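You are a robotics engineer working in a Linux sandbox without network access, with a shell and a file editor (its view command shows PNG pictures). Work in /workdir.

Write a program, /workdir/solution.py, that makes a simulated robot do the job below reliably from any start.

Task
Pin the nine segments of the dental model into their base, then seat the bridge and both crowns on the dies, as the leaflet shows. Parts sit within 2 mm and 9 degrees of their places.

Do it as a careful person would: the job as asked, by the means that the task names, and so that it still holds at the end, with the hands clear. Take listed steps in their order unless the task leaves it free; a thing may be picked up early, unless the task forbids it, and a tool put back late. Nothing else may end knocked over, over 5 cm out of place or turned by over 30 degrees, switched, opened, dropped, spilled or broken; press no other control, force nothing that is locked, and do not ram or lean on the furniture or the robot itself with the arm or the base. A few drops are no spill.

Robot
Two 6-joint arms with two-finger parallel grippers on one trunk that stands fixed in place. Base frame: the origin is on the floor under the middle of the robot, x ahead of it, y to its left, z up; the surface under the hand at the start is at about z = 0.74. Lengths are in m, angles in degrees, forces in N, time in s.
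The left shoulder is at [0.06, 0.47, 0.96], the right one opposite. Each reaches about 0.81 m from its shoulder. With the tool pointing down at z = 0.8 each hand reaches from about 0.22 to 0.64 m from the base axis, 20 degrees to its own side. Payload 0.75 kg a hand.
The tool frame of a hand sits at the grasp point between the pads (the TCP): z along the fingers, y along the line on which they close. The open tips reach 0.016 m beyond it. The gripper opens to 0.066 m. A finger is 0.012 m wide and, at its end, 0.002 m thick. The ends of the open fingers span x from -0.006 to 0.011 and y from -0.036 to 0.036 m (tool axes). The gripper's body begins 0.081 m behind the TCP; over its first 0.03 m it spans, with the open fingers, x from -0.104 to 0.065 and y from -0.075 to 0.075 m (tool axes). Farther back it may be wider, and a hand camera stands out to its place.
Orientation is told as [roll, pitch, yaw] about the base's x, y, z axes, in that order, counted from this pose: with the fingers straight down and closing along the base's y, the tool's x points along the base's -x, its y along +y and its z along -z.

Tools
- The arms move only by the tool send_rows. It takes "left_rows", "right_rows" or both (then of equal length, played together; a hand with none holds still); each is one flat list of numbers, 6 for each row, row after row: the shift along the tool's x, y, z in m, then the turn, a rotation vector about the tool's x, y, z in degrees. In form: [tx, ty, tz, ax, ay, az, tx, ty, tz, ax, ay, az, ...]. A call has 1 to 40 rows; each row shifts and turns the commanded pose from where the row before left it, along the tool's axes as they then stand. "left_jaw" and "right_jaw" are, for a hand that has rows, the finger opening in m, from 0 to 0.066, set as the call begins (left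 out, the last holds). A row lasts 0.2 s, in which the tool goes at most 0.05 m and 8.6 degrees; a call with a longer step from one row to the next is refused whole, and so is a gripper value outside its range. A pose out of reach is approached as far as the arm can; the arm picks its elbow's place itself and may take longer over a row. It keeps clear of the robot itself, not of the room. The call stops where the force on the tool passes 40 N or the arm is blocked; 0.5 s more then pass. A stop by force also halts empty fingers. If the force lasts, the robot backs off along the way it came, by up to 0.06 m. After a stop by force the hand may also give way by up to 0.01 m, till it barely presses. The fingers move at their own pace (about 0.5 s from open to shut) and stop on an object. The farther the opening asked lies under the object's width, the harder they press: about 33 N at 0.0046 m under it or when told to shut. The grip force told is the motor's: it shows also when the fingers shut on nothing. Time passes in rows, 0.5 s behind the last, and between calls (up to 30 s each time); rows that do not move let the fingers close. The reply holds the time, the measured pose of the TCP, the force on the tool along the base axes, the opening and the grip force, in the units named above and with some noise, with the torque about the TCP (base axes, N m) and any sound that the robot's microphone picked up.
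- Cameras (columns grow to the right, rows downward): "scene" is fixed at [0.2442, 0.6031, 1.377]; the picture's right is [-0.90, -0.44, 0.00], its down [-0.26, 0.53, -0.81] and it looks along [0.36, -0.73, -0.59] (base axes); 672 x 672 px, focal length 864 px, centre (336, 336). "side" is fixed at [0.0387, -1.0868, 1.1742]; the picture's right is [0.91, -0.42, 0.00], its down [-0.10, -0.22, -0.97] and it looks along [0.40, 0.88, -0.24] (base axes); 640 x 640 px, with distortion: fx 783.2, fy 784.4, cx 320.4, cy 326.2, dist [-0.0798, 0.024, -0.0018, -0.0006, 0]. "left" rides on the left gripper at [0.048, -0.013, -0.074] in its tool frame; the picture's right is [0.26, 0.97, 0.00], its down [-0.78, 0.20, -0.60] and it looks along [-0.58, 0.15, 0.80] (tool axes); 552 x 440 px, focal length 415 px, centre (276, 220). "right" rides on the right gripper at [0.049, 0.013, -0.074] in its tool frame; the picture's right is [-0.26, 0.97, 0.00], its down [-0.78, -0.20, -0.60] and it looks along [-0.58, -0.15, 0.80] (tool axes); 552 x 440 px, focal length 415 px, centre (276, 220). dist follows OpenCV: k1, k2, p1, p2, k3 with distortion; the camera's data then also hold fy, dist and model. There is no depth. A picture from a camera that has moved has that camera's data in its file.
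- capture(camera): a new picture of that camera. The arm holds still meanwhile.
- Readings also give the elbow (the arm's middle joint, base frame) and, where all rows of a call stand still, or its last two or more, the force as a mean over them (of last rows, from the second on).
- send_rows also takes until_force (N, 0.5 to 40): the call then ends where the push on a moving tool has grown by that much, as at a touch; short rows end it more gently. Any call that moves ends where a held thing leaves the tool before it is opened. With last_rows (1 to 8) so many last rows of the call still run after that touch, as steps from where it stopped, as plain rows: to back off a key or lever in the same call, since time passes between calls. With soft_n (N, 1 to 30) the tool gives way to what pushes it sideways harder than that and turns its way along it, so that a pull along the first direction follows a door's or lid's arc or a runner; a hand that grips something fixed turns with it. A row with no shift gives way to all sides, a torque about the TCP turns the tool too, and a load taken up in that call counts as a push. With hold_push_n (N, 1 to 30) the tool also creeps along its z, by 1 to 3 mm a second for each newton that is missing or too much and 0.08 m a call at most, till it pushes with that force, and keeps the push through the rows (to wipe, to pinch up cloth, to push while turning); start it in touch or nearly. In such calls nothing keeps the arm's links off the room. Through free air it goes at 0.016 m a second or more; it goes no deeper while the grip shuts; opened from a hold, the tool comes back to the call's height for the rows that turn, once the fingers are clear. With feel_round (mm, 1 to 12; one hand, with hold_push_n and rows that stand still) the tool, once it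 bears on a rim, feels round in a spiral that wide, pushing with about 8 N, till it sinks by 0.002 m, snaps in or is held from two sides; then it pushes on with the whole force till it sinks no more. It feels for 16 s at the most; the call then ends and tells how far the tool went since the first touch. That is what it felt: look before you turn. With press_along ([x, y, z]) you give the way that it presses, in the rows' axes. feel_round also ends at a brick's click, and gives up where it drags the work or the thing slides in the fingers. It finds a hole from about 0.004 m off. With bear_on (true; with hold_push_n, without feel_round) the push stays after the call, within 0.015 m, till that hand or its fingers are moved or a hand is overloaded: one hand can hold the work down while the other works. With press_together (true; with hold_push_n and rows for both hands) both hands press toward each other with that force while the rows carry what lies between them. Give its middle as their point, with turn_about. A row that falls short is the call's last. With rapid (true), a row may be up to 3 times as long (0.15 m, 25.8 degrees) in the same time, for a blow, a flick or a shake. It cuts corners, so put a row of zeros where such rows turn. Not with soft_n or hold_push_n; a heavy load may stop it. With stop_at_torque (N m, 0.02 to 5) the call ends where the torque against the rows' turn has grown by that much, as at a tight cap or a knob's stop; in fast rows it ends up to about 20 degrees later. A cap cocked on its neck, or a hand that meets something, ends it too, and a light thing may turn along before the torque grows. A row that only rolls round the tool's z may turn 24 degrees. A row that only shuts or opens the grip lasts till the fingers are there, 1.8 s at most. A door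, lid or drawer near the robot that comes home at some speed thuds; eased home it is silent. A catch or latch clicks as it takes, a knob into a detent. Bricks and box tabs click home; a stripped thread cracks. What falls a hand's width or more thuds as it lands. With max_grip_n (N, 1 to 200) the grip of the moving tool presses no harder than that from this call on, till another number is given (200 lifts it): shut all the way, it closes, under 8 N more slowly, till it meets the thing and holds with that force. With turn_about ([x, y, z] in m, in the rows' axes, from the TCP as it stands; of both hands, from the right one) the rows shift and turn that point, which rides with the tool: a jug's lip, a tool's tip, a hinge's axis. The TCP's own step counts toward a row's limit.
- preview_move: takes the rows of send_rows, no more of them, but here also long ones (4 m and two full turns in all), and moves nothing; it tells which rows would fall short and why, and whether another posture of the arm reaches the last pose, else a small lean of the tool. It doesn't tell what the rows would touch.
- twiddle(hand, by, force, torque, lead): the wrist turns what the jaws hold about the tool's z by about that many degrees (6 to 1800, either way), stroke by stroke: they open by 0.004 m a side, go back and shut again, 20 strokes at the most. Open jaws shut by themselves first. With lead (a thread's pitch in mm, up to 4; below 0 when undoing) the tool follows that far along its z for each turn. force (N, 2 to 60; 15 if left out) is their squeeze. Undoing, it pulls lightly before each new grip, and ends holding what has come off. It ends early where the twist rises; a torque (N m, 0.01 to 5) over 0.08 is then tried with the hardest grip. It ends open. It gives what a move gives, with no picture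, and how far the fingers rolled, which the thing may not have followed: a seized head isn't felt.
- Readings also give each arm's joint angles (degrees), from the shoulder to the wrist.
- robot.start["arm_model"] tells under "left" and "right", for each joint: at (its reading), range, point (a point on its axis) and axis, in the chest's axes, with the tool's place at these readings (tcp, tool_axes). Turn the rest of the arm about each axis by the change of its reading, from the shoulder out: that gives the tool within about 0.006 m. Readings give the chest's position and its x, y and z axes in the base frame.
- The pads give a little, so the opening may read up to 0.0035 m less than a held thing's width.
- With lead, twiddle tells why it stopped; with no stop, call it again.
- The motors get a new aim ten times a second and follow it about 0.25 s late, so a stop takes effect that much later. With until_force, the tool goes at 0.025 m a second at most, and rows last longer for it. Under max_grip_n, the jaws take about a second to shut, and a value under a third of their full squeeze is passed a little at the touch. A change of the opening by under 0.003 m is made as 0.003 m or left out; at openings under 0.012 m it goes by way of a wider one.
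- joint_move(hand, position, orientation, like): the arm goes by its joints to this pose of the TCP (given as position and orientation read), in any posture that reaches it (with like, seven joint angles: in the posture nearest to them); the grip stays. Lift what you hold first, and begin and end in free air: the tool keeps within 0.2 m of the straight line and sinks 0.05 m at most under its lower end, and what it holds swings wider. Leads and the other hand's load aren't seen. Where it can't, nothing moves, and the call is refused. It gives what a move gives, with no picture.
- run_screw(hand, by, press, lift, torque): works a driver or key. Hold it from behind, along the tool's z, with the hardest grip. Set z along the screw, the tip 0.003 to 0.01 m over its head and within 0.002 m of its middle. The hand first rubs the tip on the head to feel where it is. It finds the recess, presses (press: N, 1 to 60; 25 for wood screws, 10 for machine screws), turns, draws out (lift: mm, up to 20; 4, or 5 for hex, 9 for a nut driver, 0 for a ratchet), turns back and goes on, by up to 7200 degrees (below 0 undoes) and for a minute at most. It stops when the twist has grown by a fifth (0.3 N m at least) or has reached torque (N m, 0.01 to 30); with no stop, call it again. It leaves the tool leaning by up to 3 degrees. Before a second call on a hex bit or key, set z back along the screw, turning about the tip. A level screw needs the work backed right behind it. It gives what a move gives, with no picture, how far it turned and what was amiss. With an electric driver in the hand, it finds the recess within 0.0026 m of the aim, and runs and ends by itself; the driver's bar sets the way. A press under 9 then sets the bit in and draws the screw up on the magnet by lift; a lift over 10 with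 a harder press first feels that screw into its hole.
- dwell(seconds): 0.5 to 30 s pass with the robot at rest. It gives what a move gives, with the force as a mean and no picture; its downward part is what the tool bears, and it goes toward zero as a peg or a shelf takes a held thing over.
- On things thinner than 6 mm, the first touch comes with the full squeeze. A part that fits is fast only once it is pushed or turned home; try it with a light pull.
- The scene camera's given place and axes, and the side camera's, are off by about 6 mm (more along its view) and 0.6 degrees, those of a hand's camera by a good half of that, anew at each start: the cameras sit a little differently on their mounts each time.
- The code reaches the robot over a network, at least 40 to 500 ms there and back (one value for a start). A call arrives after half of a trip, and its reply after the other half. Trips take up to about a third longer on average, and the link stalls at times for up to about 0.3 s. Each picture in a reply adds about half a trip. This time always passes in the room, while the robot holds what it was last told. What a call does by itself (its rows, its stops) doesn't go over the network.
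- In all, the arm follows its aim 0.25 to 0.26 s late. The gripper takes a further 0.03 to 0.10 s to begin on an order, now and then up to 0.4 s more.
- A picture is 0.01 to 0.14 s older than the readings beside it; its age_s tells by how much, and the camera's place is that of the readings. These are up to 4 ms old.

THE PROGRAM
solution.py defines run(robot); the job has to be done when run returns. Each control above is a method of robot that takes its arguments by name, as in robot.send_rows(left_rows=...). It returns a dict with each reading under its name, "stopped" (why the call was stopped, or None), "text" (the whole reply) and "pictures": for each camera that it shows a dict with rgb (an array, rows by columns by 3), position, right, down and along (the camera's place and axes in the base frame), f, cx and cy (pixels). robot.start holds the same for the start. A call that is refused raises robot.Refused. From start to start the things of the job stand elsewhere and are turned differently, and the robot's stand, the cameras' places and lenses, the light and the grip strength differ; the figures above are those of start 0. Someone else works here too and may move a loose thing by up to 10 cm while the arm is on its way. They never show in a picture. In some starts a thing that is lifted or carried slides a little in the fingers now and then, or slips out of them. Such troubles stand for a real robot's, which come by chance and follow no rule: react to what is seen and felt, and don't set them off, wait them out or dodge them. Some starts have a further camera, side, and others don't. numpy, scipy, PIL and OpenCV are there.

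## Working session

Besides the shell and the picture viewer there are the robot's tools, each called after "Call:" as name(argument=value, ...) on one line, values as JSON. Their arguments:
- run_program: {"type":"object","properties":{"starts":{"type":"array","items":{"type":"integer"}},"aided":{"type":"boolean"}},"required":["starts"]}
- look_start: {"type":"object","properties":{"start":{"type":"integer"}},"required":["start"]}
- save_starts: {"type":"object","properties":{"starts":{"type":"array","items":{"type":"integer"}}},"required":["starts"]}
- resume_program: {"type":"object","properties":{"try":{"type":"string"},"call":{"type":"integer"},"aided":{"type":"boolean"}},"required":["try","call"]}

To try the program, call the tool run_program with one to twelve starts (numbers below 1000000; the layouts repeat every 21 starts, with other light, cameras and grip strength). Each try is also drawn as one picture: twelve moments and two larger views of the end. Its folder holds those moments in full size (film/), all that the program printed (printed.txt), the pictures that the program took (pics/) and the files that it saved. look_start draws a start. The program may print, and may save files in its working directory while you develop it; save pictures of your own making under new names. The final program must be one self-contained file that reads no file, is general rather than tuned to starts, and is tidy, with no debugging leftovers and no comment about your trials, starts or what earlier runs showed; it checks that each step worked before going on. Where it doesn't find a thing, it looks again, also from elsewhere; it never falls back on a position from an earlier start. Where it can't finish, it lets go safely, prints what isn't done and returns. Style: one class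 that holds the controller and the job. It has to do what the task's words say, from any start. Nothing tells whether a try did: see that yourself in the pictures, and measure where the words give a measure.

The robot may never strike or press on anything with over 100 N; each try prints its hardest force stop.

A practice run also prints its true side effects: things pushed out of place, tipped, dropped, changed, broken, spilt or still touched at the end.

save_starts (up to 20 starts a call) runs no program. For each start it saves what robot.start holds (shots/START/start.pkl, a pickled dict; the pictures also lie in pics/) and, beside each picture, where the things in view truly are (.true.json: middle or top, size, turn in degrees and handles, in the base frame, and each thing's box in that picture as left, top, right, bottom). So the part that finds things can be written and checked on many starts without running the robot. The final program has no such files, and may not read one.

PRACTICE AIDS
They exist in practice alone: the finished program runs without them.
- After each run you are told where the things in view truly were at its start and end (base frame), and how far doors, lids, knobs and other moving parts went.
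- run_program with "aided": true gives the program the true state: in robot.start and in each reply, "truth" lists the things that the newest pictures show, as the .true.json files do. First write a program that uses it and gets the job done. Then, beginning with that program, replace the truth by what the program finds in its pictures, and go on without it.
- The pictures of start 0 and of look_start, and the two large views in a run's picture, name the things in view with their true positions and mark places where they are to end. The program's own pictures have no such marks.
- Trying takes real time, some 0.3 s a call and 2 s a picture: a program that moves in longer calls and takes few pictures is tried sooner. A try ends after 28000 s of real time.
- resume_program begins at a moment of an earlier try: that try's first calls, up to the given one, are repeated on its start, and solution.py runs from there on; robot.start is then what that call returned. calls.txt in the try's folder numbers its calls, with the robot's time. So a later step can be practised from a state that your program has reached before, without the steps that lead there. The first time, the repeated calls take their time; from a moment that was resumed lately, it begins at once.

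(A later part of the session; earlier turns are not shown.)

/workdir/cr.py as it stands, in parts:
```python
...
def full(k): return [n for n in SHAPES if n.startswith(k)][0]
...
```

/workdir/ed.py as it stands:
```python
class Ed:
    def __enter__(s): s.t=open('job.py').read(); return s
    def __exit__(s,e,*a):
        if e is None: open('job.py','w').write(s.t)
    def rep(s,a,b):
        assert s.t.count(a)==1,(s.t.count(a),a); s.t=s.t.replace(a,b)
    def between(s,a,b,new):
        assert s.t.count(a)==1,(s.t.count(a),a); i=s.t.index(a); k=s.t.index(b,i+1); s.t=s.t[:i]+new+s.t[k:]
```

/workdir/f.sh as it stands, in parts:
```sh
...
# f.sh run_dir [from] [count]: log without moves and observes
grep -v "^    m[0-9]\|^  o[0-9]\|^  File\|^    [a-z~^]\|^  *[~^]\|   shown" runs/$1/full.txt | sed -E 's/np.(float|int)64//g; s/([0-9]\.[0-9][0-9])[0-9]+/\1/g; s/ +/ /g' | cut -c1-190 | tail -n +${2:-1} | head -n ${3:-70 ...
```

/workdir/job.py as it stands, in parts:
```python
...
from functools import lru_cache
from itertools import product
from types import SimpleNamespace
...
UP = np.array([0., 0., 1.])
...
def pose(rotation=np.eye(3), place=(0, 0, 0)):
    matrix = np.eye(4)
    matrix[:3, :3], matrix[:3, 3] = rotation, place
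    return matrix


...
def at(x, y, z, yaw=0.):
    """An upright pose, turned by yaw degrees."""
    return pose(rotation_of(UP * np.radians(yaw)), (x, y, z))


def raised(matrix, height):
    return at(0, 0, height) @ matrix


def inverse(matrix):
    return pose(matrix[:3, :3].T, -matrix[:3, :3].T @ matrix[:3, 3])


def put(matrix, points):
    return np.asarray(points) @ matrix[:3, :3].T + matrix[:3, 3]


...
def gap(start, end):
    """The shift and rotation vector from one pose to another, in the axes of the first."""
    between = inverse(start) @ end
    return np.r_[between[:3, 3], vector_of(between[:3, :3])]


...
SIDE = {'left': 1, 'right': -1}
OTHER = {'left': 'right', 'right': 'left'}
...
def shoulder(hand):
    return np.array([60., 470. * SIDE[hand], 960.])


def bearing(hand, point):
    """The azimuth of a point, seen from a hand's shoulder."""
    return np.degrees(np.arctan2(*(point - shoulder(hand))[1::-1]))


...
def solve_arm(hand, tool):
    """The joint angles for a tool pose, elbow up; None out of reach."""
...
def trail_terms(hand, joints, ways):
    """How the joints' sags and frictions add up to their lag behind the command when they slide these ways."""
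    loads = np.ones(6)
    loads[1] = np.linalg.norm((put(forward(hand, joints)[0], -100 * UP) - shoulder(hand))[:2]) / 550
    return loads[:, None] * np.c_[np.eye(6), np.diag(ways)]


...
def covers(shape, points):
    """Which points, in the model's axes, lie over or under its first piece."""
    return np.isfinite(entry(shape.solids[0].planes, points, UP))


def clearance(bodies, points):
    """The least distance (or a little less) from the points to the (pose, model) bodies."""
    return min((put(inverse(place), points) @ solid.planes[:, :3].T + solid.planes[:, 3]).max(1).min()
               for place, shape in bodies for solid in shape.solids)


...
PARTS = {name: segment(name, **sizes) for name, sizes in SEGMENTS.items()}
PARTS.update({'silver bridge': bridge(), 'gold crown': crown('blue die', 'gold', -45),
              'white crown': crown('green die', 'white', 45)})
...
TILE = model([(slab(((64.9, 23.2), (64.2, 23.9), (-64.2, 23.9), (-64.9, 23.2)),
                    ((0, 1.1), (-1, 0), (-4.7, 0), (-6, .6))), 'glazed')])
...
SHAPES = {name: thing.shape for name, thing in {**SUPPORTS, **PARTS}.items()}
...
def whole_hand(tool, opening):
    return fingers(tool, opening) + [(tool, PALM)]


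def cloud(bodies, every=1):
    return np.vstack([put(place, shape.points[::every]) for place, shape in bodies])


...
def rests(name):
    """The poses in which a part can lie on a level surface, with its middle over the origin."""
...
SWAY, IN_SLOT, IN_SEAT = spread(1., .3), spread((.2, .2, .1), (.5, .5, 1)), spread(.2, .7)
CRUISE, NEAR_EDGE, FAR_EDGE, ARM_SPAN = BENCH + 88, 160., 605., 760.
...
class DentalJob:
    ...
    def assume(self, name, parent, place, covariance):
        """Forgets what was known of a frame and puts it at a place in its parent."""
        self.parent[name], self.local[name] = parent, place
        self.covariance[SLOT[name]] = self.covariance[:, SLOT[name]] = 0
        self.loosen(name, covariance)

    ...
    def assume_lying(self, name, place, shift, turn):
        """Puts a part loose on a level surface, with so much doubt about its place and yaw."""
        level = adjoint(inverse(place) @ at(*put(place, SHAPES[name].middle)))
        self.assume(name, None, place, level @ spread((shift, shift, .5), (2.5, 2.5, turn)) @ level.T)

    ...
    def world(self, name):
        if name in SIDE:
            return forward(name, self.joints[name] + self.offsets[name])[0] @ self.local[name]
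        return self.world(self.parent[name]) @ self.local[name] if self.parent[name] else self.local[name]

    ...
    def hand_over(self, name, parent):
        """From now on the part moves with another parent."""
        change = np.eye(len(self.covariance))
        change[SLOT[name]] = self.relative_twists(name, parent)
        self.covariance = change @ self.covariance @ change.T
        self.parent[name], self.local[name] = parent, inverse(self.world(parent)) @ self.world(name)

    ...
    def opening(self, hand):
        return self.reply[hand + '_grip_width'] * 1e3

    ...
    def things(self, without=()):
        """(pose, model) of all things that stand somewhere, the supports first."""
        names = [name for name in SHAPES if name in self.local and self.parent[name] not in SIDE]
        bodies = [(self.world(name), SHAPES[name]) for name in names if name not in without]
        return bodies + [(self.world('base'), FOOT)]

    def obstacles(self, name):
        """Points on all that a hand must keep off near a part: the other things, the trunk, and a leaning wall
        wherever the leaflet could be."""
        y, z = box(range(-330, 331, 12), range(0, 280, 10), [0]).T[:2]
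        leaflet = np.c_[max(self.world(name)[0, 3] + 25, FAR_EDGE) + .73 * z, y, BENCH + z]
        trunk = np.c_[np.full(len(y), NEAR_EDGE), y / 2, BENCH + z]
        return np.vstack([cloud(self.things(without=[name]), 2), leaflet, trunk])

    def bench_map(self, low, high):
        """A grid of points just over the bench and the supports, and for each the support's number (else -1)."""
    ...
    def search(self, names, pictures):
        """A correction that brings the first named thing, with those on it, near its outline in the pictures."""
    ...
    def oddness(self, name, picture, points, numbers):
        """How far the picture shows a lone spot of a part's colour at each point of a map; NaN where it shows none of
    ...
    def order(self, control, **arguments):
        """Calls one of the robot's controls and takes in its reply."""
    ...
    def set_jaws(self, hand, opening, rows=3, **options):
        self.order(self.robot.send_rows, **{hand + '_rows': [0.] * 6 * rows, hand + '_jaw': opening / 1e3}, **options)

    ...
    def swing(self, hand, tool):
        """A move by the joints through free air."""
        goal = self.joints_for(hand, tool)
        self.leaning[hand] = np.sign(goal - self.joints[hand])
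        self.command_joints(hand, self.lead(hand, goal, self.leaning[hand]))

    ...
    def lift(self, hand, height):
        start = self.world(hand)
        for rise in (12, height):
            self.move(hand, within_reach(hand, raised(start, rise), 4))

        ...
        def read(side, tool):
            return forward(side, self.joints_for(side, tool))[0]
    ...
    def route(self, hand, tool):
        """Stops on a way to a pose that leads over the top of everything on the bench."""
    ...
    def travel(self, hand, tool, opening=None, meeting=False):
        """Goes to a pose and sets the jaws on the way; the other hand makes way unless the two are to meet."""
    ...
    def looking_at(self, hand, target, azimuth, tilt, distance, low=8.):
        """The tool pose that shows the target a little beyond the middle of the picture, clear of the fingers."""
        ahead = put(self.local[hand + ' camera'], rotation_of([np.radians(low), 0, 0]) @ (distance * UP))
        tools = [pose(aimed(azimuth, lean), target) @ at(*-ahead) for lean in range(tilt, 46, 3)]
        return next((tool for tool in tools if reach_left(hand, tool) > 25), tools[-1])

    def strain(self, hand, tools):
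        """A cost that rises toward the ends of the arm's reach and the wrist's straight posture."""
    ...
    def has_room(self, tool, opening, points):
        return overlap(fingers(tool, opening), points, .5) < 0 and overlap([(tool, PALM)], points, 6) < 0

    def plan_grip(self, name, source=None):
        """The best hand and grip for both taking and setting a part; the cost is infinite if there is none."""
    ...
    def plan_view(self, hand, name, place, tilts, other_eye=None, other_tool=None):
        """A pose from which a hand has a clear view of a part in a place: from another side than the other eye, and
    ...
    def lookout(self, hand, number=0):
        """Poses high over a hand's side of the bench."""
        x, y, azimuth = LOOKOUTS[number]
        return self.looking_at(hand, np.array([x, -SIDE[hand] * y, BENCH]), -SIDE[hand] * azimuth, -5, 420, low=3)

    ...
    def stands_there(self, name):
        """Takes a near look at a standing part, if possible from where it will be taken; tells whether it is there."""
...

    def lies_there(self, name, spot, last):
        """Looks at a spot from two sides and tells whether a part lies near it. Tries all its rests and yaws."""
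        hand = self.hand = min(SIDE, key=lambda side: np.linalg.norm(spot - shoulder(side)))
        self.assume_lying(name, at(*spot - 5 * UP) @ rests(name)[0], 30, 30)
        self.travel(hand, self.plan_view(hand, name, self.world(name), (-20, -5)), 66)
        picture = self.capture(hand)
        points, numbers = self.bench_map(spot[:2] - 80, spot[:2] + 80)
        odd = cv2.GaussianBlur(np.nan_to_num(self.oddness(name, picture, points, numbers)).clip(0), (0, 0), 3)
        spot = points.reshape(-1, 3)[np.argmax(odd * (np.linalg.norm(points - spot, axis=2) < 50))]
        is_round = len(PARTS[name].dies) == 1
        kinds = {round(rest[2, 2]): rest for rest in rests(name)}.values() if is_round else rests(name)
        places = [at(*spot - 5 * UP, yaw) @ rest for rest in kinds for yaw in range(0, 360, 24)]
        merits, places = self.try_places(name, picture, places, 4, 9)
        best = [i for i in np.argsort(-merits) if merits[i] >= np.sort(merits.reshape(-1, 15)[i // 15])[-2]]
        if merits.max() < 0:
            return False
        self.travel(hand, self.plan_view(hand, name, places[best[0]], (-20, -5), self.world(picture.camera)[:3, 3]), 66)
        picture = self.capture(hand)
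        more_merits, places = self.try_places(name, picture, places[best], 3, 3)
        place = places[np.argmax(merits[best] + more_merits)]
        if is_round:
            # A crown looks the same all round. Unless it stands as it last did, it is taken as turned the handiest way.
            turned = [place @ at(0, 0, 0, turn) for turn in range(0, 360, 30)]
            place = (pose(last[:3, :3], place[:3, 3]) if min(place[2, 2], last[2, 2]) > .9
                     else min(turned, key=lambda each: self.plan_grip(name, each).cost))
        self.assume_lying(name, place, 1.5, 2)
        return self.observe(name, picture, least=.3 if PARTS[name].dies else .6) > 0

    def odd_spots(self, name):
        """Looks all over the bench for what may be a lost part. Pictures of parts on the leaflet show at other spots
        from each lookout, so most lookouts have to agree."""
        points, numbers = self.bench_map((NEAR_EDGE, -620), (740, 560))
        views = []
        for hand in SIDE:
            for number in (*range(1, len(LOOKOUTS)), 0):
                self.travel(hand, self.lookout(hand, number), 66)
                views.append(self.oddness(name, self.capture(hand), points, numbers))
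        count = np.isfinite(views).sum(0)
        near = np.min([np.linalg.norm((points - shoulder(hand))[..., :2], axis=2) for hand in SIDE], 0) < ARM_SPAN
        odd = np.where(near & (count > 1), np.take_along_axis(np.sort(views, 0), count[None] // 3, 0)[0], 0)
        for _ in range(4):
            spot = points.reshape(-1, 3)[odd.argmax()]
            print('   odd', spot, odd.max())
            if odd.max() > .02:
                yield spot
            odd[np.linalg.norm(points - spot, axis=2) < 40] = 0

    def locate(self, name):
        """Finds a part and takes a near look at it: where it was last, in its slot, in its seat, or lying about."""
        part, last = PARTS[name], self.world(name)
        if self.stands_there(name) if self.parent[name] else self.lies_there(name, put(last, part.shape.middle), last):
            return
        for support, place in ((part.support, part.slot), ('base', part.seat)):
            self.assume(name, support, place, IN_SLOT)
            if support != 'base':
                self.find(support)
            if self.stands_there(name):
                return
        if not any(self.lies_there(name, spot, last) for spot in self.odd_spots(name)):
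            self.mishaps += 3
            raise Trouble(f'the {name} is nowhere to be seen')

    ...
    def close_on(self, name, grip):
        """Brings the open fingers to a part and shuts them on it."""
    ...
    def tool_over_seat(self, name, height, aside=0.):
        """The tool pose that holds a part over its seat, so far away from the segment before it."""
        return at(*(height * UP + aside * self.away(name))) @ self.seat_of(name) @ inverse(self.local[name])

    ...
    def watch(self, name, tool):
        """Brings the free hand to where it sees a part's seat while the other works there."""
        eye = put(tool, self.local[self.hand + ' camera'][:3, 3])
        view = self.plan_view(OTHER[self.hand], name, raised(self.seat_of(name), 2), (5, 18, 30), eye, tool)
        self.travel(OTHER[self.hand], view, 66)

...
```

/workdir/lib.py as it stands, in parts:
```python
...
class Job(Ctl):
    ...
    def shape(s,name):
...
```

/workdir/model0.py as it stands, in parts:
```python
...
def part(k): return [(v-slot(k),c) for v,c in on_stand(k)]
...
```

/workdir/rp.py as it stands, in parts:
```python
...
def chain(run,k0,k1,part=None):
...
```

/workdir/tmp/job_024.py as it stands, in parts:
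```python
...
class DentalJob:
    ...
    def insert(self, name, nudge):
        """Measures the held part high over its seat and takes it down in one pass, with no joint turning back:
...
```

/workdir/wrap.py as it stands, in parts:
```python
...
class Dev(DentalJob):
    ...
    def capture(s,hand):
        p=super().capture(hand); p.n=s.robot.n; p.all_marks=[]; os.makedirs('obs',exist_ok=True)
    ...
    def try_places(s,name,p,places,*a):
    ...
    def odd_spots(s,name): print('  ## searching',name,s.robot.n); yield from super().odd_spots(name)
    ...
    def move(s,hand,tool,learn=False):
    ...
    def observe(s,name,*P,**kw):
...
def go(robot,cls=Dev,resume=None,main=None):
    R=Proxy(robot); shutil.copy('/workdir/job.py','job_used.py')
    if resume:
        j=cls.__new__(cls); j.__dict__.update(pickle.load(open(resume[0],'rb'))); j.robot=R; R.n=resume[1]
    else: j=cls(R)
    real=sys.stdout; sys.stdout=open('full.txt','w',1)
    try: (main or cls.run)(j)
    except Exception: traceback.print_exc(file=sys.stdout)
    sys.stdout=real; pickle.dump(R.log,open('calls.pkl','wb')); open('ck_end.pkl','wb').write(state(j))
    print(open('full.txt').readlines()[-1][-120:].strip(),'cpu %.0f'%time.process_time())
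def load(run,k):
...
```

```bash
cd /workdir && python - <<'E'
import pickle,re,glob
for d in sorted(glob.glob('runs/057*')):
    log=pickle.load(open(d+'/calls.pkl','rb')); T={}
    cur=None
    for n,k,kw,r in log:
        for t in r.get('truth') or []:
            if 'bridge' in t['name']: cur=t
        T[n]=cur
    txt=open(d+'/full.txt').read().split('== silver')[1].split('== gold')[0]
    for l in txt.split('\n'):
        if 'tried' in l:
            n=int(re.search(r'c(\d+)',l).group(1)); l=re.sub(r'np.(float|int)64','',l).replace('(','').replace(')','')
            print(d[-3:],l.split('true')[0].strip()[6:110],'| true',{k:v for k,v in T[n].items() if k in('yaw','tilt','size')})
E
python - <<'E'
import sys; sys.path.insert(0,'/workdir')
from job import *
for i,r in enumerate(rests('silver bridge')): print(i,r[2,:3].round(2),put(r,SHAPES['silver bridge'].middle).round(1))
print(len(rests('gold crown')),[ (i,r[2,2].round(2)) for i,r in enumerate(rests('gold crown'))])
E
```

```text
117 c632 60 12s [None, 8.3, None, 7.3, 1, 7.0, 1, 1.3] [ 308. -217.  744.] | true {'size': [0.026, 0.01, 0.008], 'yaw': 71.0, 'tilt': 85}
117 c637 8 1s [2, 2.2, 3, 1.1, 3, 0.1, None, -0.0] [ 310. -218.  744.] | true {'size': [0.026, 0.01, 0.008], 'yaw': 71.0, 'tilt': 85}
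117 c953 60 15s [3, 18.0, None, 6.6, 2, -3.0, None, -4.0] [ 267. -127.  744.] | true {'size': [0.026, 0.01, 0.008], 'yaw': 115.0, 'tilt': 112}
117 c957 8 2s [None, 5.4, None, 2.9, 2, -1.4, 2, -2.9] [ 265. -122.  744.] | true {'size': [0.026, 0.01, 0.008], 'yaw': 115.0, 'tilt': 112}
117 c1127 60 15s [3, 7.5, None, 6.3, 3, 5.6, 3, 4.3] [ 267. -128.  745.] | true {'size': [0.026, 0.01, 0.008], 'yaw': 115.0, 'tilt': 112}
117 c1130 8 1s [3, 11.0, 2, -2.3, 2, -3.4, 3, -4.7] [ 268. -128.  744.] | true {'size': [0.026, 0.01, 0.008], 'yaw': 115.0, 'tilt': 112}
117 c1189 60 14s [3, 6.9, None, 1.6, 1, 1.0, 2, -1.6] [ 248. -176.  745.] | true {'size': [0.026, 0.01, 0.008], 'yaw': -15.0, 'tilt': 85}
117 c1193 8 1s [3, 5.3, 1, 4.7, 1, 2.6, 3, -1.0] [ 246. -178.  744.] | true {'size': [0.026, 0.01, 0.008], 'yaw': -15.0, 'tilt': 85}
118 c823 60 13s [None, 10.0, 3, 6.1, 2, 3.9, 1, 0.7] [ 551. -422.  744.] | true {'size': [0.026, 0.01, 0.008], 'yaw': -26.0, 'tilt': 85}
118 c827 8 1s [1, 5.1, None, 2.2, 2, 0.6, 3, -2.4] [ 550. -421.  744.] | true {'size': [0.026, 0.01, 0.008], 'yaw': -26.0, 'tilt': 85}
118 c893 60 12s [1, 10.4, None, 8.9, 2, 5.5, 2, 0.3] [ 550. -422.  744.] | true {'size': [0.026, 0.01, 0.008], 'yaw': -29.0, 'tilt': 85}
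118 c897 8 1s [2, 13.6, 1, 11.0, None, 7.5, 3, -3.6] [ 550. -420.  744.] | true {'size': [0.026, 0.01, 0.008], 'yaw': -29.0, 'tilt': 85}
118 c1050 60 18s [1, 9.9, 1, 9.7, 3, 8.8, None, 7.1] [ 548. -421.  744.] | true {'size': [0.026, 0.01, 0.008], 'yaw': -29.0, 'tilt': 85}
118 c1055 8 2s [3, 9.3, 1, 5.1, 2, 3.4, None, 0.9] [ 549. -421.  745.] | true {'size': [0.026, 0.01, 0.008], 'yaw': -29.0, 'tilt': 85}
118 c1072 60 17s [1, 5.4, 2, 3.1, 3, 2.7, 1, 1.8] [ 548. -420.  744.] | true {'size': [0.026, 0.01, 0.008], 'yaw': -29.0, 'tilt': 85}
118 c1077 8 2s [1, 4.4, 2, 1.9, None, 0.6, 3, -1.3] [ 549. -421.  744.] | true {'size': [0.026, 0.01, 0.008], 'yaw': -29.0, 'tilt': 85}
118 c1160 60 17s [3, 13.4, 1, 5.4, None, 2.7, 1, 1.4] [ 445. -453.  745.] | true {'size': [0.026, 0.01, 0.008], 'yaw': 85.0, 'tilt': 85}
118 c1165 8 1s [1, 14.4, 3, 2.2, 1, 2.0, 2, 1.8] [ 446. -455.  744.] | true {'size': [0.026, 0.01, 0.008], 'yaw': 85.0, 'tilt': 85}
118 c1208 60 17s [3, 14.1, 2, 11.0, 2, 10.2, 1, 9.9] [ 417. -436.  744.] | true {'size': [0.026, 0.01, 0.008], 'yaw': -87.0, 'tilt': 90}
118 c1211 8 1s [1, 12.5, 3, 9.2, 2, 8.8, 2, 7.7] [ 418. -439.  744.] | true {'size': [0.026, 0.01, 0.008], 'yaw': -87.0, 'tilt': 90}
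118 c1257 60 11s [None, 12.0, None, 5.4, 2, 2.4, None, 2.1] [ 299. -317.  744.] | true {'size': [0.026, 0.01, 0.008], 'yaw': 92.0, 'tilt': 112}
118 c1260 8 1s [2, 24.2, 3, 23.7, None, 8.4, None, 8.2] [ 298. -314.  744.] | true {'size': [0.026, 0.01, 0.008], 'yaw': 92.0, 'tilt': 112}
118 c1311 60 11s [3, 18.4, 1, 13.8, None, 12.2, 1, 9.7] [ 425. -431.  745.] | true {'size': [0.026, 0.01, 0.008], 'yaw': -61.0, 'tilt': 90}
118 c1314 8 1s [3, 15.6, 2, 11.7, None, 2.4, 1, 0.5] [ 425. -430.  744.] | true {'size': [0.026, 0.01, 0.008], 'yaw': -61.0, 'tilt': 90}
118 c1476 60 11s [1, 8.3, 2, 6.5, None, 4.5, 3, 4.3] [ 424. -430.  744.] | true {'size': [0.026, 0.01, 0.008], 'yaw': -61.0, 'tilt': 90}
118 c1479 8 1s [1, 11.2, 2, 8.6, 2, 7.1, 3, 6.5] [ 424. -430.  744.] | true {'size': [0.026, 0.01, 0.008], 'yaw': -61.0, 'tilt': 90}
119 c491 60 15s [None, 31.4, 3, 12.6, None, 12.1, 3, 10.8] [381.  20. 744.] | true {'size': [0.026, 0.01, 0.008], 'yaw': -94.0, 'tilt': 0}
119 c495 8 2s [3, 12.5, None, 11.5, 2, 7.2, None, -1.2] [384.  20. 745.] | true {'size': [0.026, 0.01, 0.008], 'yaw': -94.0, 'tilt': 0}
120 c633 60 14s [1, 7.3, 1, 5.7, 1, -1.8, None, -3.6] [ 472. -294.  744.] | true {'size': [0.026, 0.01, 0.008], 'yaw': 156.0, 'tilt': 180}
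120 c637 8 2s [1, 16.3, None, 13.0, 1, 8.5, 2, 0.5] [ 471. -292.  744.] | true {'size': [0.026, 0.01, 0.008], 'yaw': 156.0, 'tilt': 180}
120 c683 60 13s [1, 15.6, 1, 9.8, None, 5.5, None, 2.8] [ 448. -441.  744.] | true {'size': [0.026, 0.01, 0.008], 'yaw': -98.0, 'tilt': 180}
120 c686 8 1s [1, 26.1, 1, 20.3, None, 18.5, None, 17.3] [ 447. -442.  744.] | true {'size': [0.026, 0.01, 0.008], 'yaw': -98.0, 'tilt': 180}
120 c760 60 11s [None, 9.1, 2, 8.4, 1, 7.8, 2, 7.1] [ 377. -407.  744.] | true {'size': [0.026, 0.01, 0.008], 'yaw': -135.0, 'tilt': 85}
120 c764 8 1s [None, 10.5, None, 10.3, 3, 9.5, 1, 7.2] [ 376. -407.  744.] | true {'size': [0.026, 0.01, 0.008], 'yaw': -135.0, 'tilt': 85}
120 c800 60 11s [3, 10.1, 3, 6.5, None, 3.1, None, 1.2] [ 398. -391.  745.] | true {'size': [0.026, 0.01, 0.008], 'yaw': 119.0, 'tilt': 112}
120 c804 8 1s [None, 4.9, None, 1.4, 2, -2.3, 2, -2.5] [ 395. -387.  744.] | true {'size': [0.026, 0.01, 0.008], 'yaw': 119.0, 'tilt': 112}
120 c836 60 12s [3, 22.9, 3, 15.7, 2, 8.2, 1, 5.3] [ 357. -421.  744.] | true {'size': [0.026, 0.01, 0.008], 'yaw': 124.0, 'tilt': 85}
120 c840 8 1s [None, 13.7, 3, 12.8, 2, -9.5, 2, -10.5] [ 358. -424.  744.] | true {'size': [0.026, 0.01, 0.008], 'yaw': 124.0, 'tilt': 85}
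120 c882 60 12s [None, 24.6, 2, 0.9, 3, -1.5, 2, -2.6] [ 449. -365.  744.] | true {'size': [0.026, 0.01, 0.008], 'yaw': -134.0, 'tilt': 0}
120 c887 8 1s [None, 28.9, None, 19.3, 2, 11.3, 2, 1.3] [ 449. -367.  744.] | true {'size': [0.026, 0.01, 0.008], 'yaw': -134.0, 'tilt': 0}
0 [0. 0. 1.] [0. 0. 4.]
1 [ 0.01  0.   -1.  ] [0.  0.  4.2]
2 [ 0.08  1.   -0.03] [0.  0.  4.5]
3 [ 0.08 -1.   -0.03] [0.  0.  4.6]
18 [(0, np.float64(1.0)), (1, np.float64(-1.0)), (2, np.float64(-0.03)), (3, np.float64(-0.03)), (4, np.float64(-0.03)), (5, np.float64(-0.03)), (6, np.float64(-0.03)), (7, np.float64(-0.03)), (8, np.float64(-0.03)), (9, np.float64(-0.03)), (10, np.float64(-0.03)), (11, np.float64(-0.03)), (12, np.float64(-0.03)), (13, np.float64(-0.03)), (14, np.float64(-0.03)), (15, np.float64(-0.03)), (16, np.float64(-0.03)), (17, np.float64(-0.03))]
```

```bash
cd /workdir && python - <<'E'
from ed import Ed
with Ed() as e:
    e.rep("self.done, self.turned = set(), set()","self.done, self.turned, self.lifted = set(), set(), set()")
    e.rep("""        best = [i for i in np.argsort(-merits) if merits[i] >= np.sort(merits.reshape(-1, 15)[i // 15])[-2]]
        if merits.max() < 0:
            return False
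""","""        if merits.max() < 0:
            return False
        if name not in self.lifted:
            # What someone has only pushed aside is likely to stand as it did.
            merits += [10 * (np.linalg.norm(gap(last, place)[3:]) < .3) for place in places]
        best = [i for i in np.argsort(-merits) if merits[i] >= np.sort(merits.reshape(-1, 15)[i // 15])[-2]]
""")
    e.rep("""        self.close_on(name, grip)
        self.hand_over(name, hand)
""","""        self.close_on(name, grip)
        self.lifted.add(name)
        self.hand_over(name, hand)
""")
    e.rep("""        joints, doubt = self.joints[hand], self.trail_doubt[hand]
        rows = trail_terms(hand, joints, ways)
        surprise = solve_arm(hand, self.command[hand]) - joints - rows @ self.trail[hand]
""","""        joints, doubt, commanded = self.joints[hand], self.trail_doubt[hand], solve_arm(hand, self.command[hand])
        if commanded is None:
            return
        rows = trail_terms(hand, joints, ways)
        surprise = commanded - joints - rows @ self.trail[hand]
""")
    e.between('''        """Goes to a pose and sets the jaws on the way; the other''',"        for stop in stops[:-1]:",
'''        """Goes to a pose and sets the jaws on the way. Unless the hands are to meet, the other makes way where it
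        has to; tells whether it did."""
        stops, other = self.route(hand, tool), OTHER[hand]
        in_the_way = not meeting and clearance([piece for stop in stops for piece in whole_hand(stop, 66)],
                                               cloud(whole_hand(self.world(other), 66), 6)) < 18
        if in_the_way:
            for stop in self.route(other, self.lookout(other)):
                self.swing(other, stop)
''')
    e.rep("""        self.swing(hand, tool)
        self.order(self.robot.dwell, seconds=.5)
""","""        self.swing(hand, tool)
        self.order(self.robot.dwell, seconds=.5)
        return in_the_way
""")
    e.rep("[other_tool, raised(other_tool, 45)]","[raised(other_tool, height) for height in (0, 25, 45)]")
    e.rep('''        """Brings the free hand to where it sees a part's seat while the other works there."""''',
          '''        """Brings the free hand to where it sees a part's seat past the other; tells whether that had to make way."""''')
    e.rep("""        self.travel(OTHER[self.hand], view, 66)
""","""        return self.travel(OTHER[self.hand], view, 66)
""")
    e.rep("""        self.watch(name, self.tool_over_seat(name, 2))
        self.travel(hand, self.tool_over_seat(name, part.depth + 22, 5))
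""","""        low, high = self.tool_over_seat(name, 2), self.tool_over_seat(name, part.depth + 22, 5)
        self.watch(name, low)
        for _ in range(3):
            if not (self.travel(hand, high) and self.watch(name, low)):
                break
""")
E
cat >> wrap.py <<'E'
class Mover(Some):
    """puts each part of the tile down somewhere near, as it stood, and forgets about it"""
    parts=('pur','blu','red','gre','sil','gol','whi')
    def carry_on(s,name,stuck):
        if not s.todrop: return Dev.carry_on(s,name,stuck)
        s.todrop=False; h=s.hand; T0=s.world('tile')@PARTS[name].slot; others=s.things(without=[name,'tile']); P=s.obstacles(name)
        for k in range(9999):
            a=s.rng.uniform(0,6.28); T=at(*s.rng.uniform(12,100)*np.array([np.cos(a),np.sin(a),0]))@T0; pts=put(T,SHAPES[name].points[::7])
            on=covers(TILE,put(inverse(s.world('tile')),pts))
            if not on.all():
                if s.rng.random()<.85 or clearance([(s.world('tile'),TILE)],pts-6*UP)<6: continue
                T=raised(T,-6)
            tool=T@inverse(s.local[name])
            if clearance(others,pts)>12 and T[0,3]<630 and s.strain(h,[tool,raised(tool,40)])<5 and s.has_room(raised(tool,1),24,P): break
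        s.travel(h,raised(tool,20))
        for z in (8,3,1): s.move(h,raised(tool,z),learn=True)
        s.set_jaws(h,s.opening(h)+14); s.lift(h,50); s.capture(h)
        print('  ## dropped',s.robot.n,T0[:3,3].round(),s.robot.seen[name][0]); s.assume(name,'tile',PARTS[name].slot,IN_SLOT); s.lifted.discard(name)
E
cat > solution.py <<'E'
import sys; sys.path.insert(0,'/workdir')
from wrap import *
Mover.chance=dict(sil=1,gol=1,whi=1)
def run(robot): go(robot,Mover)
E
python -c "import job"
```

```text
(no output)
```

Call:
run_program(starts=[121,122,123,124], aided=true)

```text
start 121: the program ran to its end; ended at 1281 s after 1083 calls; force stops 0; side effects: none; picture: runs/059_start121/film.png
truly, at the start (base frame, m): front teeth segment middle [0.399, 0.176, 0.768], turned -77.0 degrees; canine segment middle [0.407, 0.129, 0.768], turned -77.0 degrees; premolar segment middle [0.455, -0.173, 0.768], turned -73.0 degrees; blue die middle [0.487, -0.277, 0.767], turned -73.0 degrees; green die middle [0.414, 0.096, 0.767], turned -77.0 degrees; purple die middle [0.466, -0.207, 0.767], turned -73.0 degrees; bare ridge segment middle [0.497, -0.309, 0.763], turned -73.0 degrees; red die middle [0.385, 0.222, 0.767], turned -77.0 degrees; back molar segment middle [0.476, -0.241, 0.767], turned -73.0 degrees; gold crown middle [0.639, -0.211, 0.75], turned -125.0 degrees; white crown middle [0.587, -0.284, 0.75], turned -125.0 degrees; silver bridge middle [0.614, -0.248, 0.75], turned -35.0 degrees; die stand middle [0.4, 0.159, 0.751], turned -77.0 degrees; die stand middle [0.476, -0.241, 0.751], turned -73.0 degrees; mixing tile middle [0.613, -0.247, 0.743], turned -125.0 degrees
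truly, at the end (base frame, m): front teeth segment middle [0.399, 0.176, 0.768], turned -77.0 degrees; canine segment middle [0.407, 0.129, 0.768], turned -77.0 degrees; premolar segment middle [0.455, -0.173, 0.768], turned -73.0 degrees; blue die middle [0.546, -0.005, 0.789], turned -168.0 degrees; green die middle [0.559, -0.003, 0.789], turned -175.0 degrees; purple die middle [0.53, -0.05, 0.789], turned -27.0 degrees; bare ridge segment middle [0.497, -0.309, 0.763], turned -73.0 degrees; red die middle [0.546, -0.056, 0.789], turned -12.0 degrees; back molar segment middle [0.476, -0.241, 0.767], turned -73.0 degrees; gold crown middle [0.546, -0.005, 0.803], turned -168.0 degrees; white crown middle [0.557, -0.003, 0.803], turned -177.0 degrees; silver bridge middle [0.538, -0.053, 0.803], turned -19.0 degrees; die stand middle [0.4, 0.159, 0.751], turned -77.0 degrees; leaflet middle [0.8, 0.095, 0.873], turned -87.0 degrees; die stand middle [0.476, -0.241, 0.751], turned -73.0 degrees; mixing tile middle [0.613, -0.247, 0.743], turned -125.0 degrees
done 7 cpu 155

start 122: the program ran to its end; ended at 2217 s after 1443 calls; force stops 0; side effects: none; picture: runs/059_start122/film.png
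truly, at the start (base frame, m): front teeth segment middle [0.534, 0.167, 0.768], turned -95.0 degrees; canine segment middle [0.526, 0.12, 0.768], turned -95.0 degrees; premolar segment middle [0.478, -0.121, 0.768], turned -93.0 degrees; blue die middle [0.473, -0.23, 0.767], turned -93.0 degrees; green die middle [0.523, 0.086, 0.767], turned -95.0 degrees; purple die middle [0.476, -0.156, 0.767], turned -93.0 degrees; bare ridge segment middle [0.471, -0.264, 0.763], turned -93.0 degrees; red die middle [0.535, 0.215, 0.767], turned -95.0 degrees; back molar segment middle [0.475, -0.192, 0.767], turned -93.0 degrees; gold crown middle [0.604, -0.188, 0.75], turned -112.0 degrees; white crown middle [0.571, -0.272, 0.75], turned -112.0 degrees; silver bridge middle [0.588, -0.23, 0.75], turned -22.0 degrees; die stand middle [0.529, 0.151, 0.751], turned -95.0 degrees; die stand middle [0.475, -0.192, 0.751], turned -93.0 degrees; mixing tile middle [0.588, -0.23, 0.743], turned -112.0 degrees
truly, at the end (base frame, m): front teeth segment middle [0.534, 0.167, 0.768], turned -95.0 degrees; canine segment middle [0.526, 0.121, 0.768], turned -95.0 degrees; premolar segment middle [0.478, -0.121, 0.768], turned -93.0 degrees; blue die middle [0.546, -0.005, 0.789], turned -168.0 degrees; green die middle [0.558, -0.003, 0.789], turned -176.0 degrees; purple die middle [0.53, -0.05, 0.789], turned -27.0 degrees; bare ridge segment middle [0.471, -0.264, 0.763], turned -92.0 degrees; red die middle [0.546, -0.056, 0.789], turned -12.0 degrees; back molar segment middle [0.475, -0.192, 0.767], turned -92.0 degrees; gold crown middle [0.546, -0.004, 0.803], turned -169.0 degrees; white crown middle [0.537, -0.194, 0.744], turned -112.0 degrees; silver bridge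 middle [0.539, -0.053, 0.803], turned -20.0 degrees; die stand middle [0.475, -0.192, 0.751], turned -92.0 degrees; die stand middle [0.529, 0.151, 0.751], turned -95.0 degrees; mixing tile middle [0.588, -0.23, 0.743], turned -112.0 degrees
done 6 cpu 398

start 123: the program ran to its end; ended at 1117 s after 1006 calls; force stops 0; side effects: none; picture: runs/059_start123/film.png
truly, at the start (base frame, m): front teeth segment middle [0.502, 0.168, 0.768], turned -108.0 degrees; canine segment middle [0.484, 0.125, 0.768], turned -108.0 degrees; premolar segment middle [0.409, -0.156, 0.768], turned -61.0 degrees; blue die middle [0.462, -0.252, 0.767], turned -61.0 degrees; green die middle [0.474, 0.092, 0.767], turned -108.0 degrees; purple die middle [0.426, -0.187, 0.767], turned -61.0 degrees; bare ridge segment middle [0.478, -0.281, 0.763], turned -61.0 degrees; red die middle [0.514, 0.216, 0.767], turned -108.0 degrees; back molar segment middle [0.444, -0.219, 0.767], turned -61.0 degrees; gold crown middle [0.623, -0.175, 0.75], turned -106.0 degrees; white crown middle [0.598, -0.262, 0.75], turned -106.0 degrees; silver bridge middle [0.611, -0.219, 0.75], turned -16.0 degrees; die stand middle [0.444, -0.219, 0.751], turned -61.0 degrees; die stand middle [0.494, 0.154, 0.751], turned -108.0 degrees; mixing tile middle [0.611, -0.219, 0.743], turned -106.0 degrees
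truly, at the end (base frame, m): front teeth segment middle [0.502, 0.168, 0.768], turned -108.0 degrees; canine segment middle [0.484, 0.125, 0.768], turned -108.0 degrees; premolar segment middle [0.409, -0.156, 0.768], turned -61.0 degrees; blue die middle [0.546, -0.005, 0.789], turned -168.0 degrees; green die middle [0.558, -0.002, 0.789], turned -176.0 degrees; purple die middle [0.53, -0.05, 0.789], turned -29.0 degrees; bare ridge segment middle [0.478, -0.281, 0.763], turned -61.0 degrees; red die middle [0.546, -0.056, 0.789], turned -13.0 degrees; back molar segment middle [0.444, -0.219, 0.767], turned -61.0 degrees; gold crown middle [0.546, -0.005, 0.803], turned -173.0 degrees; white crown middle [0.557, -0.003, 0.803], turned 179.0 degrees; silver bridge middle [0.621, -0.236, 0.75], turned -11.0 degrees; die stand middle [0.494, 0.154, 0.751], turned -108.0 degrees; leaflet middle [0.802, 0.07, 0.873], turned -81.0 degrees; mixing tile middle [0.611, -0.219, 0.743], turned -106.0 degrees; die stand middle [0.444, -0.219, 0.751], turned -61.0 degrees
done 6 cpu 121

start 124: the program ran to its end; ended at 1046 s after 1050 calls; force stops 0; side effects: none; picture: runs/059_start124/film.png
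truly, at the start (base frame, m): front teeth segment middle [0.417, 0.172, 0.768], turned -107.0 degrees; canine segment middle [0.4, 0.129, 0.768], turned -107.0 degrees; premolar segment middle [0.457, -0.164, 0.768], turned -83.0 degrees; blue die middle [0.47, -0.273, 0.767], turned -83.0 degrees; green die middle [0.39, 0.096, 0.767], turned -107.0 degrees; purple die middle [0.461, -0.199, 0.767], turned -83.0 degrees; bare ridge segment middle [0.474, -0.306, 0.763], turned -83.0 degrees; red die middle [0.429, 0.22, 0.767], turned -107.0 degrees; back molar segment middle [0.465, -0.235, 0.767], turned -83.0 degrees; gold crown middle [0.55, -0.192, 0.75], turned -59.0 degrees; white crown middle [0.597, -0.269, 0.75], turned -59.0 degrees; silver bridge middle [0.574, -0.23, 0.75], turned 31.0 degrees; die stand middle [0.41, 0.158, 0.751], turned -107.0 degrees; die stand middle [0.466, -0.235, 0.751], turned -83.0 degrees; mixing tile middle [0.573, -0.23, 0.743], turned -59.0 degrees
truly, at the end (base frame, m): front teeth segment middle [0.417, 0.172, 0.768], turned -107.0 degrees; canine segment middle [0.4, 0.129, 0.768], turned -107.0 degrees; premolar segment middle [0.457, -0.164, 0.768], turned -83.0 degrees; blue die middle [0.546, -0.005, 0.789], turned -168.0 degrees; green die middle [0.559, -0.003, 0.789], turned -176.0 degrees; purple die middle [0.53, -0.05, 0.789], turned -27.0 degrees; bare ridge segment middle [0.474, -0.306, 0.763], turned -83.0 degrees; red die middle [0.546, -0.055, 0.789], turned -12.0 degrees; back molar segment middle [0.465, -0.235, 0.767], turned -83.0 degrees; gold crown middle [0.546, -0.005, 0.803], turned -169.0 degrees; white crown middle [0.557, -0.003, 0.803], turned -179.0 degrees; silver bridge middle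 [0.538, -0.053, 0.803], turned -19.0 degrees; leaflet middle [0.75, 0.101, 0.873], turned -74.0 degrees; die stand middle [0.409, 0.158, 0.751], turned -107.0 degrees; mixing tile middle [0.552, -0.23, 0.743], turned -79.0 degrees; die stand middle [0.466, -0.235, 0.751], turned -83.0 degrees
done 7 cpu 115
```

```bash
cd /workdir; python sr.py 059 | grep "^05\|DROP" | sed 's/## //g; s/(array(\([^)]*\))/\1/g' | cut -c1-520; for s in 122 123; do grep -h "odd \|tried\|dropped" runs/059_start$s/full.txt | sed -E 's/np.(float|int)64//g; s/([0-9]\.[0-9][0-9])[0-9]+/\1/g; s/[()]//g; s/ +/ /g' | cut -c1-150 | head -32; echo; done
```

```text
059_start121
 silver@395  DROP(626,-228,750) SEAR@466 odd0.11 odd0.09 odd0.07 odd0.06 |r2 r- t36 g w9.6/10.0 e-4 rel0.3 S[-0.3 0.0 0.1|0 0 -0] <end silver bridge 628 [538., -53., 803.], -19.0)>
 gold@628  DROP(615,-220,750) SEAR@695 odd0.25 |r2 r- t35 g g g w9.4/10.0 e-4 rel0.6 S[0.2 0.1 0.1|0 0 0] <end gold crown 865 [546., -5., 803.], -168.0)>
 white@865  DROP(598,-296,750) SEAR@934 odd0.05 |r2 r- t35 g w9.1/10.1 e-1 rel2.0 S[-0.0 0.0 -0.1|0 -0 -0] <end white crown 1083 [557., -3., 803.], -177.0)>
059_start122
 silver@338  DROP(604,-214,750) SEAR@413 odd0.10 odd0.09 odd0.07 odd0.07 <the silver bridge is nowhere to be seen.> SEAR@530 odd0.10 odd0.09 odd0.07 <there is no way to hold the silver bridge.> SEAR@648 odd0.10 odd0.08 odd0.07 odd0.06 |r3 r- t31 g g g g w9.2/10.1 e-0 e-2 rel0.7 S[0.1 0.3 -0.2|-0 1 0] <end silver bridge 821 [539., -53., 803.], -20.0)>
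 gold@821  DROP(609,-201,750) SEAR@892 odd0.24 |r2 r- t35 g w9.2/10.1 e-2 rel-0.1 S[0.5 -0.2 -0.1|0 0 0] <end gold crown 1042 [546., -4., 803.], -169.0)>
 white@1042  DROP(537,-194,744) SEAR@1113 odd0.04 odd0.04 odd0.04 odd0.03 <the white crown is nowhere to be seen.> SEAR@1227 odd0.04 odd0.04 odd0.04 <there is no way to hold the white crown.> SEAR@1344 odd0.04 odd0.04 odd0.03 odd0.03 <the white crown is nowhere to be seen.> <FAILED the white crown could not be fitted> <gave up white crown the white crown could not be fitted> <end white crown 1443 [ 537., -194., 744.], -112.0)>
059_start123
 silver@377  DROP(604,-241,750) SEAR@443 odd0.09 odd0.08 odd0.07 <there is no place from which to watch the silver bridge.> <there is no place from which to watch the silver bridge.> <there is no place from which to watch the silver bridge.> <there is no place from which to watch the silver bridge.> <there is no place from which to watch the silver bridge.> <there is no place from which to watch the silver bridge.> <there is no place from which to watch the silver bridge.> <there is no place from which to watch the
 gold@537  DROP(623,-231,750) SEAR@599 odd0.23 |r2 r- t35 g g g w9.0/10.1 e-3 rel0.8 S[0.3 -0.1 0.2|1 -0 0] <end gold crown 778 [546., -5., 803.], -173.0)>
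 white@778  DROP(590,-246,750) SEAR@843 odd0.05 |r2 r- t46 g g w9.3/10.1 e-2 rel1.5 S[0.3 0.2 0.1|-0 -0 -0] <end white crown 1006 [557., -3., 803.], 179.0)>
059_start124
 silver@318  DROP(584,-243,750) SEAR@395 odd0.13 |r2 r- t35 g w9.5/10.0 e-2 rel1.7 S[-0.2 0.2 -0.2|-0 -1 -0] <end silver bridge 545 [538., -53., 803.], -19.0)>
 gold@545  DROP(546,-181,750) SEAR@621 odd0.21 |r3 r- t36 g w9.3/10.0 e-1 e-3 rel2.9 S[0.5 0.0 0.0|0 0 0] <end gold crown 775 [546., -5., 803.], -169.0)>
 white@775 TURN@781 <moved 795 tile [ 575., -229., 743.], -59.0) -> [ 569. -231. 743.] -64> <moved 796 tile [ 569., -231., 743.], -64.0) -> [ 563. -231. 743.] -69> <moved 797 tile [ 563., -231., 743.], -69.0) -> [ 559. -232. 743.] -74> <moved 798 tile [ 559., -232., 743.], -74.0) -> [ 552. -231. 743.] -79>  DROP(548,-269,750) SEAR@886 odd0.08 |r3 r- t41 g w9.3/10.1 e-2 rel-0.0 S[0.0 0.1 -0.0|-0 0 -0] <end white crown 1050 [557., -3., 803.], -179.0)>
 ## dropped 387 [ 590. -219. 746.] [ 604. -214. 750.]
 odd [478. -84. 745.] 0.09
 tried c490 60 13s [1, -2.8, 1, -9.5, 1, -10.4, 1, -12.3] [ 496. -100. 744.] true array[ 604., -214., 750.], -22.0
 odd [534. 258. 745.] 0.08
 tried c495 60 12s [1, -20.5, 1, -22.1, None, -25.9, 2, -28.2] [518. 248. 744.] true array[ 604., -214., 750.], -22.0
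 odd [ 226. -620. 745.] 0.07
 tried c501 60 11s [1, -3.7, 1, -5.7, 1, -7.0, 2, -9.5] [ 205. -626. 744.] true array[ 604., -214., 750.], -22.0
 odd [ 472. -620. 745.] 0.06
 tried c505 60 15s [None, 2.8, None, -0.8, 2, -2.3, 2, -3.9] [ 515. -623. 744.] true array[ 604., -214., 750.], -22.0
 tried c509 8 1s [1, -6.9, 1, -10.3, None, -18.9, None, -18.9] [ 513. -620. 744.] true array[ 604., -214., 750.], -22.0
 tried c514 60 12s [1, -5.8, 1, -7.9, 1, -10.9, 1, -11.3] [ 506. -621. 744.] true array[ 604., -214., 750.], -22.0
 odd [536. 258. 745.] 0.10
 tried c609 60 12s [1, -9.1, None, -14.8, None, -15.3, None, -17.5] [512. 241. 744.] true array[ 604., -214., 750.], -22.0
 odd [484. -82. 745.] 0.09
 tried c614 60 12s [2, 7.6, 3, 7.2, 3, 4.2, 2, 3.4] [ 511. -117. 744.] true array[ 604., -214., 750.], -22.0
 tried c617 8 1s [None, -27.7, None, -28.9, 3, -29.0, 2, -29.7] [ 509. -119. 744.] true array[ 604., -214., 750.], -22.0
 odd [ 228. -620. 745.] 0.07
 tried c623 60 9s [1, 0.4, 1, -2.1, 1, -3.1, 1, -4.7] [ 210. -625. 744.] true array[ 604., -214., 750.], -22.0
 tried c626 8 1s [1, -1.6, 1, -4.0, None, -5.3, None, -5.4] [ 209. -625. 744.] true array[ 604., -214., 750.], -22.0
 tried c630 60 9s [2, -7.0, 1, -7.8, 2, -8.1, 2, -9.0] [ 170. -599. 744.] true array[ 604., -214., 750.], -22.0
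 odd [536. 258. 745.] 0.10
 tried c728 60 11s [1, -20.9, 1, -22.2, None, -25.6, 2, -26.2] [520. 248. 744.] true array[ 604., -214., 750.], -22.0
 odd [488. -82. 745.] 0.08
 tried c732 60 11s [1, -4.3, 1, -5.7, 1, -7.3, 1, -7.6] [489. -97. 744.] true array[ 604., -214., 750.], -22.0
 odd [ 664. -254. 745.] 0.06
 tried c737 60 11s [3, -6.4, 2, -6.4, 2, -6.9, 3, -8.0] [ 674. -273. 745.] true array[ 604., -214., 750.], -22.0
 odd [ 610. -152. 745.] 0.06
 tried c742 60 12s [None, 29.0, 3, 12.4, None, 3.1, None, 2.6] [ 605. -204. 750.] true array[ 604., -214., 750.], -22.0
 tried c747 8 1s [None, 25.9, None, 25.5, 3, 21.8, 2, 12.3] [ 607. -206. 750.] true array[ 604., -214., 750.], -22.0
 ## dropped 865 [ 606. -178. 746.] [ 609. -201. 750.]
 odd [ 604. -194. 751.] 0.23
 tried c972 45 11s [17, 19.4, None, 17.7, 17, 17.6, None, 17.5] [ 610. -191. 751.] true array[ 609., -201., 750.], -112.0

 ## dropped 421 [ 612. -225. 746.] [ 604. -241. 750.]
 odd [534. 246. 745.] 0.09
 tried c519 60 18s [1, -15.1, 2, -18.1, 2, -19.6, 3, -20.9] [544. 226. 744.] true array[ 604., -241., 750.], -16.0
 odd [ 488. -318. 745.] 0.08
 tried c523 60 14s [2, -7.4, None, -8.7, None, -12.9, None, -13.5] [ 488. -294. 744.] true array[ 604., -241., 750.], -16.0
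 odd [ 160. -440. 745.] 0.07
 ## dropped 577 [ 625. -182. 745.] [ 623. -231. 750.]
 odd [ 614. -234. 751.] 0.23
 tried c675 45 8s [None, 13.8, None, 13.4, None, 13.3, None, 13.3] [ 622. -237. 750.] true array[ 623., -231., 750.], -106.0
 tried c680 6 1s [None, 21.1, None, 20.7, 17, 9.2, 1, 5.2] [ 624. -238. 750.] true array[ 623., -231., 750.], -106.0
 ## dropped 818 [ 599. -268. 746.] [ 590. -246. 750.]
 odd [ 592. -250. 751.] 0.05
 tried c923 45 8s [None, 23.9, None, 23.9, None, 23.9, None, 23.9] [ 591. -253. 750.] true array[ 590., -246., 750.], -107.0
 tried c928 6 1s [None, 24.6, None, 24.6, 17, 5.1, 1, 5.0] [ 590. -252. 750.] true array[ 590., -246., 750.], -107.0
```

```bash
cd /workdir && python - <<'E'
from ed import Ed
with Ed() as e:
    e.between("    def lies_there(self, name, spot, last):","    def odd_spots(self, name):",
'''    def look_down(self, name, place, other_eye=None):
        """A picture of a part in a place from above; None where the working hand can't get one."""
        try:
            view = self.plan_view(self.hand, name, place, (-20, -5), other_eye)
        except Trouble:
            return None
        self.travel(self.hand, view, 66)
        return self.capture(self.hand)

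    def lies_there(self, name, spot, radius, last):
        """Looks at a spot from two sides and tells whether a part lies near it. Tries all its rests and yaws."""
        self.hand = min(SIDE, key=lambda side: np.linalg.norm(spot - shoulder(side)))
        self.assume_lying(name, at(*spot - 5 * UP) @ rests(name)[0], 30, 30)
        picture = self.look_down(name, self.world(name))
        if not picture:
            return False
        points, numbers = self.bench_map(spot[:2] - 80, spot[:2] + 80)
        odd = cv2.GaussianBlur(np.nan_to_num(self.oddness(name, picture, points, numbers)).clip(0), (0, 0), 3)
        distances = np.linalg.norm(points - spot, axis=2)
        spot = points.reshape(-1, 3)[np.argmax(odd * (distances < radius) - 1e-6 * distances)]
        is_round = len(PARTS[name].dies) == 1
        kinds = {round(rest[2, 2]): rest for rest in rests(name)}.values() if is_round else rests(name)
        places = [at(*spot - 5 * UP, yaw) @ rest for rest in kinds for yaw in range(0, 360, 24)]
        merits, places = self.try_places(name, picture, places, 4, 9)
        if merits.max() < 0:
            return False
        if name not in self.lifted:
            # What someone has only pushed aside is likely to stand as it did.
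            merits += [10 * (np.linalg.norm(gap(last, place)[3:]) < .3) for place in places]
        best = [i for i in np.argsort(-merits) if merits[i] >= np.sort(merits.reshape(-1, 15)[i // 15])[-2]]
        picture = self.look_down(name, places[best[0]], self.world(picture.camera)[:3, 3]) or picture
        more_merits, places = self.try_places(name, picture, places[best], 3, 3)
        place = places[np.argmax(merits[best] + more_merits)]
        if is_round:
            # A crown's outline is the same all round. Unless it stands as it did, it is taken the handiest way.
            turned = [place @ at(0, 0, 0, turn) for turn in range(0, 360, 30)]
            place = (pose(last[:3, :3], place[:3, 3]) if min(place[2, 2], last[2, 2]) > .9
                     else min(turned, key=lambda each: self.plan_grip(name, each).cost))
        self.assume_lying(name, place, 1.5, 2)
        return more_merits.max() > 0 and self.observe(name, picture, least=.3 if PARTS[name].dies else .6) > 0

    def near_spots(self, name):
        """Looks all round its slot for a part that stands free, and may have been pushed aside."""
        part = PARTS[name]
        slot = self.world(part.support) @ part.slot
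        points = self.bench_map(slot[:2, 3] - 108, slot[:2, 3] + 109)[0][::6, ::6].reshape(-1, 3)
        places = [pose(slot[:3, :3], point - 5 * UP) for point in points if np.linalg.norm(point - slot[:3, 3]) < 110]
        for turn in (-20, 40):
            azimuth = bearing(part.hand, slot[:3, 3]) + turn
            self.travel(part.hand, self.looking_at(part.hand, slot[:3, 3], azimuth, -11, 260, low=0), 66)
            merits, fits = self.try_places(name, self.capture(part.hand), places, 4, 4)
            yield put(fits[merits.argmax()], 5 * UP)

''')
    e.rep("""        if self.stands_there(name) if self.parent[name] else self.lies_there(name, put(last, part.shape.middle), last):
            return
""","""        middle = put(last, part.shape.middle)
        if self.stands_there(name) if self.parent[name] else self.lies_there(name, middle, 50, last):
            return
""")
    e.rep("""        if not any(self.lies_there(name, spot, last) for spot in self.odd_spots(name)):
            self.mishaps += 3
""","""        spots = chain(self.near_spots(name) if part.dies else (), self.odd_spots(name))
        if not any(self.lies_there(name, spot, 8 if part.dies else 30, last) for spot in spots):
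            self.assume(name, part.support, part.slot, IN_SLOT)
            self.mishaps += 3
""")
    e.rep("from itertools import product","from itertools import chain, product")
    e.rep("""        near = np.min([np.linalg.norm((points - shoulder(hand))[..., :2], axis=2) for hand in SIDE], 0) < ARM_SPAN
        odd = np.where(near & (count > 1), np.take_along_axis(np.sort(views, 0), count[None] // 3, 0)[0], 0)
        for _ in range(4):
""","""        distances = np.min([np.linalg.norm((points - shoulder(hand))[..., :2], axis=2) for hand in SIDE], 0)
        odd = np.take_along_axis(np.sort(views, 0), count[None] // 3, 0)[0]
        odd = np.pad(np.where((distances < ARM_SPAN) & (count > 1), odd, 0)[6:-6, 6:-6], 6)
        for _ in range(5):
""")
E
python - <<'E'
import sys; sys.path.insert(0,'/workdir')
from wrap import *
# reach of the two near_spots views in all layouts
j,name,P=load('059_start122',100)
for p in ((639,-211),(483,-190),(630,-310),(500,-310),(513,-133),(650,-250)):
    t=np.r_[p,746.]
    print(p,[(round(j.strain('right',[T]),1),round(np.degrees(np.arccos(-T[2,2])))) for T in (j.looking_at('right',t,bearing('right',t)+k,-11,260,low=0) for k in (-20,40))])
E
```

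```text
(639, -211) [(np.float64(1.8), 2), (np.float64(1.8), 5)]
(483, -190) [(np.float64(0.6), 11), (np.float64(0.5), 11)]
(630, -310) [(np.float64(1.5), 8), (np.float64(1.3), 11)]
(500, -310) [(np.float64(0.4), 11), (np.float64(0.4), 11)]
(513, -133) [(np.float64(1.2), 11), (np.float64(0.8), 11)]
(650, -250) [(np.float64(1.6), 2), (np.float64(1.6), 5)]
```

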